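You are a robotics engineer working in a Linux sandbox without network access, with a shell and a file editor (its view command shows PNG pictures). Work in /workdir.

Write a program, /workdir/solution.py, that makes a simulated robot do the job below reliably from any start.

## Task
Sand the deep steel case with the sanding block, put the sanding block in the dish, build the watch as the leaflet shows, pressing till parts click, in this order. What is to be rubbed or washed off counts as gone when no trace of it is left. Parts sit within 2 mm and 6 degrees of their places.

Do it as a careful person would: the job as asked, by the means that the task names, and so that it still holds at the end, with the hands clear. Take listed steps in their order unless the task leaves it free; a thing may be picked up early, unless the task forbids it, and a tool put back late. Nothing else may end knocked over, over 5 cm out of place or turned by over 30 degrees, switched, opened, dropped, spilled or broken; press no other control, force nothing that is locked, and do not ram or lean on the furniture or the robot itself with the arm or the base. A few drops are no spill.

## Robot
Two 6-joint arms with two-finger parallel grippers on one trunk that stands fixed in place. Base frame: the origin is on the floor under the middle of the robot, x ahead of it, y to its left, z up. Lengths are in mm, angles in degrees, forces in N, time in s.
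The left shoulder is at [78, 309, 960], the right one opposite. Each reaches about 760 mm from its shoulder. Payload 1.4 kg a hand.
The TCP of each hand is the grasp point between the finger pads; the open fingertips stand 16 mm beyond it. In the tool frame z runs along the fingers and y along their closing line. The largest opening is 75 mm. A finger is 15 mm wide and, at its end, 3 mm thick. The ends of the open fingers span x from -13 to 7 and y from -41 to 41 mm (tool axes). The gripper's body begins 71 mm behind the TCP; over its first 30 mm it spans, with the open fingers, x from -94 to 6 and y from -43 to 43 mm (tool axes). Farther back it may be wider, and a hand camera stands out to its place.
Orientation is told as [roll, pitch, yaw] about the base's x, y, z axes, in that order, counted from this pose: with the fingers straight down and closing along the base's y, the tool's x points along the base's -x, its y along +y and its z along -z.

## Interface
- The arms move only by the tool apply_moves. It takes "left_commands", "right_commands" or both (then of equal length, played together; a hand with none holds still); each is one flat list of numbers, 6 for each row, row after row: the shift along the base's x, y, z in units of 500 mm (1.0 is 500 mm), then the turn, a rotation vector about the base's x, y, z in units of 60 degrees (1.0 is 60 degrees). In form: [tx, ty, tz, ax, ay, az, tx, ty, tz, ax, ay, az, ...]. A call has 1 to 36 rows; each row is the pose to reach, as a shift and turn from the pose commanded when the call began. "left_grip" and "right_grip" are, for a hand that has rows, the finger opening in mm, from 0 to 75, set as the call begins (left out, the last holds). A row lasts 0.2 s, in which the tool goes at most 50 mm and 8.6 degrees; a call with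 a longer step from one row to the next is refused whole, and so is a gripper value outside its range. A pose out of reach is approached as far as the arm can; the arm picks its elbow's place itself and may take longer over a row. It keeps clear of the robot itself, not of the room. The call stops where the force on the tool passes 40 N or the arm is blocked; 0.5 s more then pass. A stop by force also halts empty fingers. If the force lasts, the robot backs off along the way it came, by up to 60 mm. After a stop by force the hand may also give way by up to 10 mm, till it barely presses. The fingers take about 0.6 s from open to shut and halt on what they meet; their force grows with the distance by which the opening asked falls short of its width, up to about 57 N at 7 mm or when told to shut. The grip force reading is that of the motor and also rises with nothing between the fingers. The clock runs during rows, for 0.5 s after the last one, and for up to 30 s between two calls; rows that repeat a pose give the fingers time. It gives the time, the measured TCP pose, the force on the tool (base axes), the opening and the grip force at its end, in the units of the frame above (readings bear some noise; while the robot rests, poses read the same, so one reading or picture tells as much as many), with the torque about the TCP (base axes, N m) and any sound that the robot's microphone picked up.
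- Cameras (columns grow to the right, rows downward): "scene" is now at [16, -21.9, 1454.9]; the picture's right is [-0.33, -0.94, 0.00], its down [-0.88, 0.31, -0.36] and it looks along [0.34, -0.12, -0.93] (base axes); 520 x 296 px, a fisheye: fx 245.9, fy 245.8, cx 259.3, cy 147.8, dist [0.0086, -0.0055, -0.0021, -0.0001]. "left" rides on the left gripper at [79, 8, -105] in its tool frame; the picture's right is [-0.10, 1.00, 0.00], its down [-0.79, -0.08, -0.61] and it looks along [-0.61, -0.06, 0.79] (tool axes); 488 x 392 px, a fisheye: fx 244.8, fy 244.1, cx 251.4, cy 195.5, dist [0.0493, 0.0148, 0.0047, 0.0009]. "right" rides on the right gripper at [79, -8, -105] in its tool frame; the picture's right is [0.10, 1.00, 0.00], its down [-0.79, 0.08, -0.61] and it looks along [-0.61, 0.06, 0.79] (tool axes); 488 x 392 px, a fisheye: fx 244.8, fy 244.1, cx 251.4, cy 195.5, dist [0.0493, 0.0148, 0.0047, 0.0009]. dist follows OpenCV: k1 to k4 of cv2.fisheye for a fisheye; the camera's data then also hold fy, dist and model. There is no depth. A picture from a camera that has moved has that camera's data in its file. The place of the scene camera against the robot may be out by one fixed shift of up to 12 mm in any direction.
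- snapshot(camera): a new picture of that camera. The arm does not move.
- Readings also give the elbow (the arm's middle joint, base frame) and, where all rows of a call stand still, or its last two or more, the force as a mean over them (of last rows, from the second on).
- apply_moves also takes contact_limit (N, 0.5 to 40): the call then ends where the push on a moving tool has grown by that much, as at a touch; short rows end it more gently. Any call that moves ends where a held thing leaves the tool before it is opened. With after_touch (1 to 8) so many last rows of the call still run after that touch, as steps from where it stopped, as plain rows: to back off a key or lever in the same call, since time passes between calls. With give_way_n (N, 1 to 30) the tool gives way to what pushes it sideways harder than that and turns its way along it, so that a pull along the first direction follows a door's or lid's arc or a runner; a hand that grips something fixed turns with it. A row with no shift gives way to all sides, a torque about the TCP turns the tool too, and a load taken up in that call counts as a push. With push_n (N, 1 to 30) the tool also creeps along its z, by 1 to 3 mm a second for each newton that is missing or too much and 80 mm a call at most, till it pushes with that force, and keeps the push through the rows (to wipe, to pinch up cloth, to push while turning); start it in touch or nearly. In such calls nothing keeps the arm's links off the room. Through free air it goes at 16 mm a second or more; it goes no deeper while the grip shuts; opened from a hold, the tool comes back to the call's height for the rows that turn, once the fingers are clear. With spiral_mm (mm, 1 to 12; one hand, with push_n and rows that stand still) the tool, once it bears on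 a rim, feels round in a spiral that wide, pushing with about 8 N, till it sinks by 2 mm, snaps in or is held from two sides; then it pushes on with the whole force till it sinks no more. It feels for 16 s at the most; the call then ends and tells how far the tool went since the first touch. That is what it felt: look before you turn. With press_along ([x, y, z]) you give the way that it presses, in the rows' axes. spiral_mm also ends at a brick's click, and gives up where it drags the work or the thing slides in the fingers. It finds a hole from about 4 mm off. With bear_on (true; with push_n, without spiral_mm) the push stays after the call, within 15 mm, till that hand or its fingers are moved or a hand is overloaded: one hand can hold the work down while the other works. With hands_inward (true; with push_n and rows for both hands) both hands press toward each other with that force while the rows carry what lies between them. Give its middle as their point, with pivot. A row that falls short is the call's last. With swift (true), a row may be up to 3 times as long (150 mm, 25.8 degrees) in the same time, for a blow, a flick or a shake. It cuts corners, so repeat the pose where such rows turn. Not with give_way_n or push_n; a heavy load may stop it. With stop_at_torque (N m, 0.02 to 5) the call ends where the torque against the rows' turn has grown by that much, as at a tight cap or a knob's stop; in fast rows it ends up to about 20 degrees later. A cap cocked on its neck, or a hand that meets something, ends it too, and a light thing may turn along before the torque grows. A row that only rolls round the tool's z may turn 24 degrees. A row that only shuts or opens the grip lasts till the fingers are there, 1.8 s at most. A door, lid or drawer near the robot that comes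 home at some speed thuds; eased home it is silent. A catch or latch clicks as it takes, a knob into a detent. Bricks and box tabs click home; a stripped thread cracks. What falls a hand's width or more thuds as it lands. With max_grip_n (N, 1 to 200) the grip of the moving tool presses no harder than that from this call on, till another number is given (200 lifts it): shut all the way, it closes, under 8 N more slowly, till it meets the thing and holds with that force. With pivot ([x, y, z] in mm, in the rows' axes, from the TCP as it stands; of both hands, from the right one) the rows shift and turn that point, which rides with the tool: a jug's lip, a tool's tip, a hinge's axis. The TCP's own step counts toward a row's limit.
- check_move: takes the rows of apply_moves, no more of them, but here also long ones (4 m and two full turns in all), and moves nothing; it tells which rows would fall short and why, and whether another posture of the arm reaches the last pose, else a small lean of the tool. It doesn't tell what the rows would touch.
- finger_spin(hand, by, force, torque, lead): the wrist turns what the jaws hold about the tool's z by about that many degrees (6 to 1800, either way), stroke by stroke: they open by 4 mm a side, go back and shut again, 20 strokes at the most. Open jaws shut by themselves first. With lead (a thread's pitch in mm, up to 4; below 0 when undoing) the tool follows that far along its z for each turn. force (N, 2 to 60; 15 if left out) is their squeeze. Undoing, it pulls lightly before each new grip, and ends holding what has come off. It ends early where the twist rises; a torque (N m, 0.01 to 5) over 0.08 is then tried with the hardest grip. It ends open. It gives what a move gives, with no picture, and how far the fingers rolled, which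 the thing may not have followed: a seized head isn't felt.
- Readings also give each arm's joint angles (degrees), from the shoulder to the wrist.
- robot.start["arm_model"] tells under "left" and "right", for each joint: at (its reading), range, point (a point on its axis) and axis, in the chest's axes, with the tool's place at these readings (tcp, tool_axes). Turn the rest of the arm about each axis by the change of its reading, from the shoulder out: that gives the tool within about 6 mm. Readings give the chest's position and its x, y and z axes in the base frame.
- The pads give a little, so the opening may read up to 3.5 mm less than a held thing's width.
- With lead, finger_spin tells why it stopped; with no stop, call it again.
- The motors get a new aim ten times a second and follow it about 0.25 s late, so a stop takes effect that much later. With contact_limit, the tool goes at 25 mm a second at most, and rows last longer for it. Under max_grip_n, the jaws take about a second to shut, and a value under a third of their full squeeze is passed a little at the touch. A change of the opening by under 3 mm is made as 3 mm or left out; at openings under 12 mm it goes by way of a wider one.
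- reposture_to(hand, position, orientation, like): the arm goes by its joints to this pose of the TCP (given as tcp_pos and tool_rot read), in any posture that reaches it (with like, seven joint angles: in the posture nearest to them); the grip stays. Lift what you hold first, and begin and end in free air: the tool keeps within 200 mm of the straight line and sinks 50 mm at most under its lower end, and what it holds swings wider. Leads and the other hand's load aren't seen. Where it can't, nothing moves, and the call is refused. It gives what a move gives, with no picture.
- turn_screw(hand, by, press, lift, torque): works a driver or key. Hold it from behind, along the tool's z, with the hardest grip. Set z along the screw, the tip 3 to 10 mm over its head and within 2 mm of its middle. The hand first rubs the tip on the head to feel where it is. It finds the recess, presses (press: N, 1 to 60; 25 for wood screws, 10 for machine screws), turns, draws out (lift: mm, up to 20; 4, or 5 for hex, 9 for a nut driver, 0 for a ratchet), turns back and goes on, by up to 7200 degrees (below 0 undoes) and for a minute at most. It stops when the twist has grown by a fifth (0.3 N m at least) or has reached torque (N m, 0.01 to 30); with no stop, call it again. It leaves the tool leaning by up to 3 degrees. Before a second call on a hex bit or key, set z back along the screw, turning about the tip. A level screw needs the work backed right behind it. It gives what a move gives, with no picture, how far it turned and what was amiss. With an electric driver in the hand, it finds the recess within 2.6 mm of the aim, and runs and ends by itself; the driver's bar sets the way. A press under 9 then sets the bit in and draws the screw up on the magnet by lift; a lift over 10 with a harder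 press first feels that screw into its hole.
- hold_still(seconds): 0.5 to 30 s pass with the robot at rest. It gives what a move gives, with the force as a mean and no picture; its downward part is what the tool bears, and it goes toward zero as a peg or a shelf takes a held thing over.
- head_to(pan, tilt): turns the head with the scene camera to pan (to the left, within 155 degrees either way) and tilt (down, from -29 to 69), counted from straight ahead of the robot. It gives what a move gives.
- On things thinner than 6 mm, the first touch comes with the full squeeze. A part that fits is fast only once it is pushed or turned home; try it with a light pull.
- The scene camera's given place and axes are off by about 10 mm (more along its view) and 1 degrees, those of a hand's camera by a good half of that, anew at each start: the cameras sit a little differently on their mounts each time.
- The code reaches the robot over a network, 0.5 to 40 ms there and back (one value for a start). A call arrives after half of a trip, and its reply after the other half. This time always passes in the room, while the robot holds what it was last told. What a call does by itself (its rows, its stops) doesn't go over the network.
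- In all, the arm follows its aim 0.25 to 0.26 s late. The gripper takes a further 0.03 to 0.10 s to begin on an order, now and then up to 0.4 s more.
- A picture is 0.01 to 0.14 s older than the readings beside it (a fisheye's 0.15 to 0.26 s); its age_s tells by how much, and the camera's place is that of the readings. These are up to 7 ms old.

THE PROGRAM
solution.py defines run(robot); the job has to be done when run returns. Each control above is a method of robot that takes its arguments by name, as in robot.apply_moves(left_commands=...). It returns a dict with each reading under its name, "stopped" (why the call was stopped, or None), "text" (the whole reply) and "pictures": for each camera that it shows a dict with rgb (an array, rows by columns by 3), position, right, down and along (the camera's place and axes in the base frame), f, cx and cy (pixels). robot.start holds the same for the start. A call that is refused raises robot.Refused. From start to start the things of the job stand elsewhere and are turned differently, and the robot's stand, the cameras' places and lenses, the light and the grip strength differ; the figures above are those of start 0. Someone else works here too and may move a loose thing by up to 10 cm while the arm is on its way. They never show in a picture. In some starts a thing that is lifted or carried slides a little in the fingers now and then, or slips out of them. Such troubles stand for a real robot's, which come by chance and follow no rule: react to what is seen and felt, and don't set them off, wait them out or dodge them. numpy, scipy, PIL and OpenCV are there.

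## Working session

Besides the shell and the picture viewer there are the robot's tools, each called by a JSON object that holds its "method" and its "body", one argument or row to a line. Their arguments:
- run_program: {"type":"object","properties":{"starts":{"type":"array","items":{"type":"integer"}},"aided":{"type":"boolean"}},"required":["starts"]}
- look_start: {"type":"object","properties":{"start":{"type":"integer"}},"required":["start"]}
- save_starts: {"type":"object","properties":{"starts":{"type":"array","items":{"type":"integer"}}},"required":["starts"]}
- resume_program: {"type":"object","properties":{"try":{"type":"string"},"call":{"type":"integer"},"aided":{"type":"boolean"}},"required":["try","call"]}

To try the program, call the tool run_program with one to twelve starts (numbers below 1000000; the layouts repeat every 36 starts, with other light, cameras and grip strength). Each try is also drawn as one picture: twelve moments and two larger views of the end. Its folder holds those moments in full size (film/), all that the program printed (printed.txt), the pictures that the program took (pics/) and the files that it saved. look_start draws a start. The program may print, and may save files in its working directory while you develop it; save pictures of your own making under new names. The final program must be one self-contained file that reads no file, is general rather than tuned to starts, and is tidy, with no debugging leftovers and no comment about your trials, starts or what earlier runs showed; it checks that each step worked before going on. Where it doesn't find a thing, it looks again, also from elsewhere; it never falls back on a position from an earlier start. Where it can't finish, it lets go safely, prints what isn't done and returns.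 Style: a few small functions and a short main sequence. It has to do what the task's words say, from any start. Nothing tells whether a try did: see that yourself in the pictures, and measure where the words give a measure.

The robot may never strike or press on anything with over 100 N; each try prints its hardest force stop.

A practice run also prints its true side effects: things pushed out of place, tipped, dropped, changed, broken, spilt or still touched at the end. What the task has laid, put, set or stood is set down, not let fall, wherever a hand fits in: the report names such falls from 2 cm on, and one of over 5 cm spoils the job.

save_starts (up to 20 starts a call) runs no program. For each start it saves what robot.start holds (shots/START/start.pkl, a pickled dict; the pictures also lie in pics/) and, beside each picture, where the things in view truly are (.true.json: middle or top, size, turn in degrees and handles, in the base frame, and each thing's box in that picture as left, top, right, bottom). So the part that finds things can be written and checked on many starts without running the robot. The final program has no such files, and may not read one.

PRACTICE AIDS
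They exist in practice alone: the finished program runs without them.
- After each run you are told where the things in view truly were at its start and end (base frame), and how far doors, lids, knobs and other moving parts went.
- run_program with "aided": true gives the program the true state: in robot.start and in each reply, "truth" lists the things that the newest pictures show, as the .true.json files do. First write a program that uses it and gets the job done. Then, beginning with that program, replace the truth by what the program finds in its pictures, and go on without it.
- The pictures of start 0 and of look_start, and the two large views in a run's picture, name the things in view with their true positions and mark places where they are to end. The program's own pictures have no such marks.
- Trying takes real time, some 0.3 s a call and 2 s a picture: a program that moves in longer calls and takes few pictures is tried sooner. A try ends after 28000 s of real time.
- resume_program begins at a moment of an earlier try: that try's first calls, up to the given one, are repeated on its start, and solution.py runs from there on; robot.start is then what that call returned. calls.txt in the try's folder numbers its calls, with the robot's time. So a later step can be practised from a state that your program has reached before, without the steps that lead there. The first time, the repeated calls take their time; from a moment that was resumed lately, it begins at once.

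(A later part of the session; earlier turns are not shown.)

View /workdir/v/a.png

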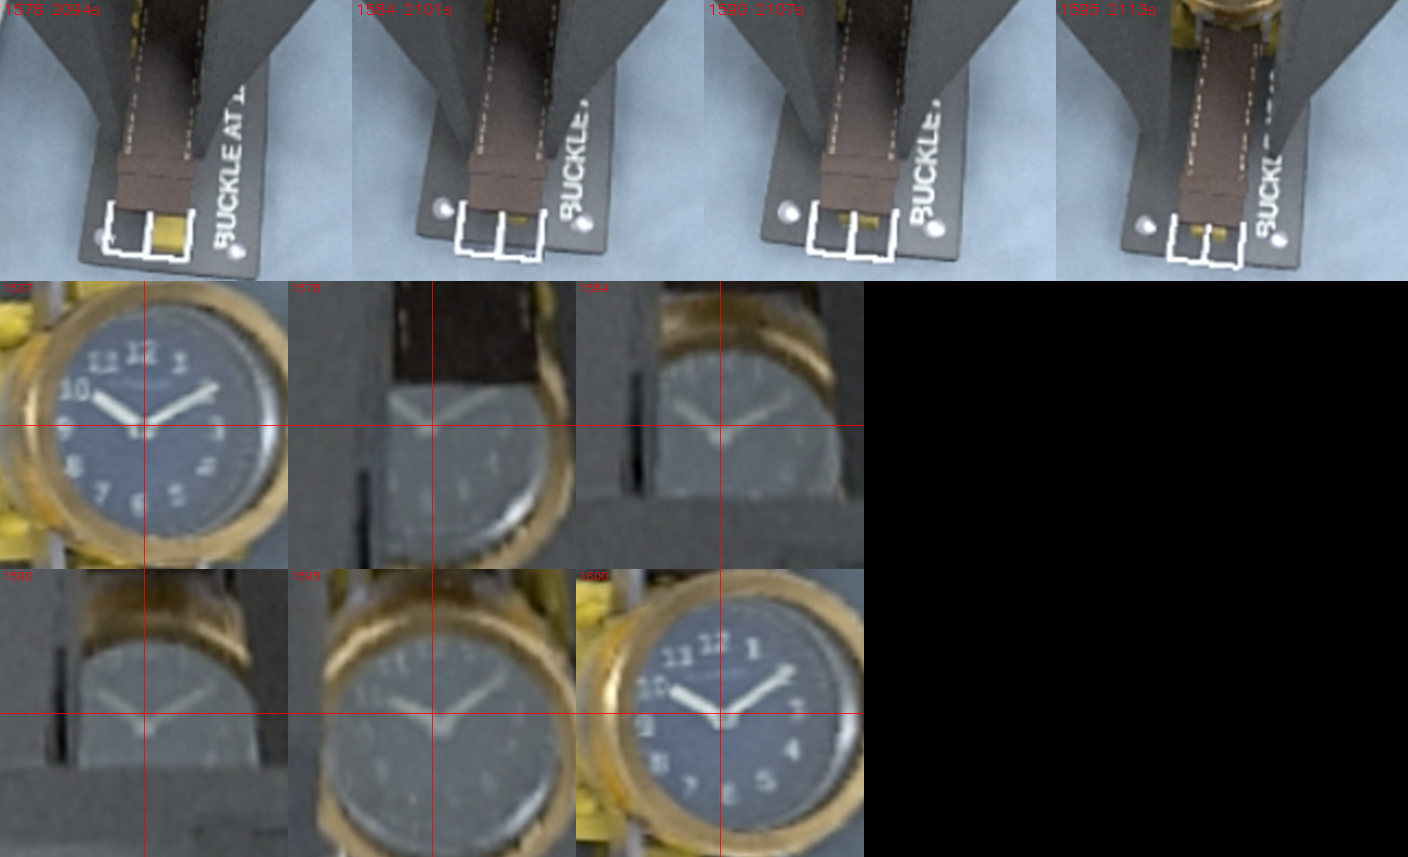

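```bash
cd /workdir; python3 dev/ru11.py 82 396 397 398 399 400 401; cp v/a.png v/b.png; python3 dev/ru11.py 82 402 403 404 405 406 407; python3 -c "
import cv2,numpy as np
im=np.vstack([cv2.imread('v/b.png'),cv2.imread('v/a.png')]); cv2.imwrite('v/a.png',cv2.resize(im,None,fx=.68,fy=.68,interpolation=cv2.INTER_AREA))"; cmp solution.py runs/082_start407/solution.py && echo same; grep -v "apply_moves$\|snapshot$\|hold_still$\|reposture_to$" runs/082_start402/calls.txt | head -5; cat runs/082_start*/printed.txt
```

```text
396 rubs 16 looks [566, 1095] 1095
397 rubs 16 looks [616, 1102] 1102
398 rubs 16 looks [575, 1070] 1070
399 rubs 16 looks [614, 1144] 1144
400 rubs 16 looks [560, 1091] 1091
401 rubs 24 looks [565, 1051, 1538] 1538
402 rubs 16 looks [566, 1130] 1130
403 rubs 16 looks [565, 1052] 1052
404 rubs 16 looks [565, 1095] 1095
405 rubs 16 looks [565, 1095] 1095
406 rubs 16 looks [564, 1056] 1056
407 rubs 16 looks [564, 1050] 1050
same
the fingers missed the buckle strap
the left arm can't keep the block on the rim
the fingers missed the buckle strap
the right arm does not get to its place
```

View /workdir/v/a.png

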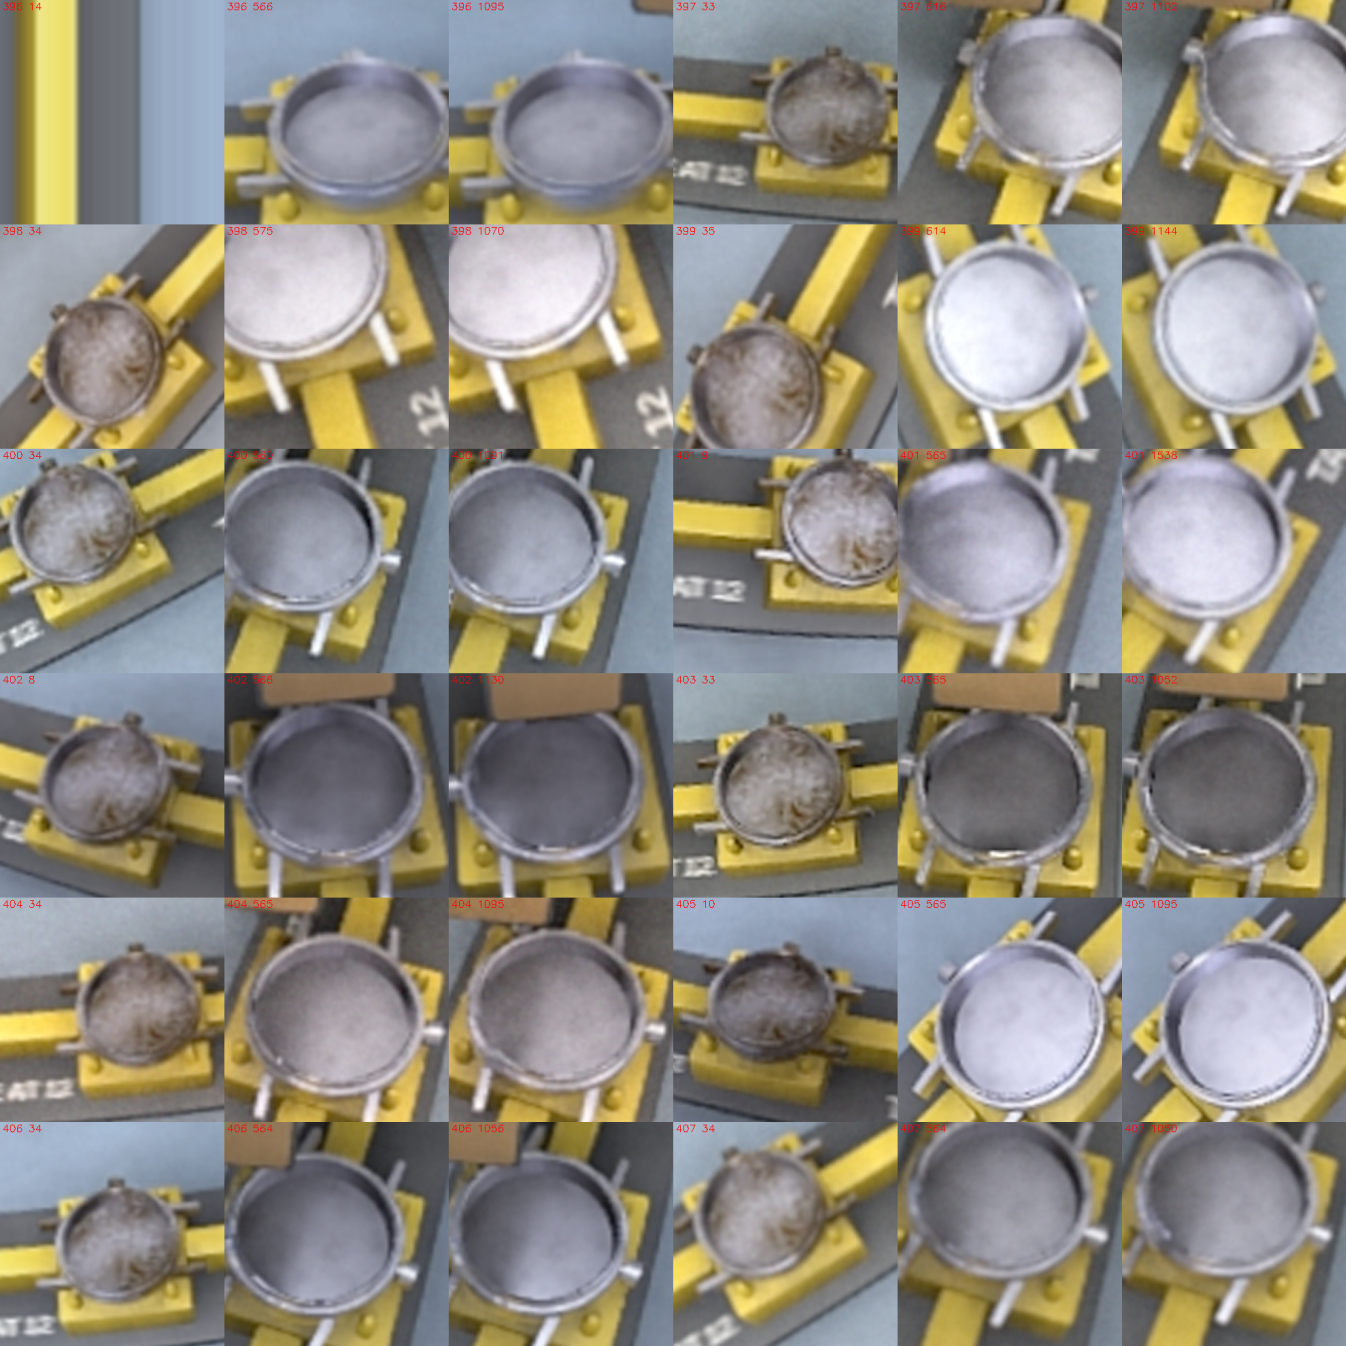

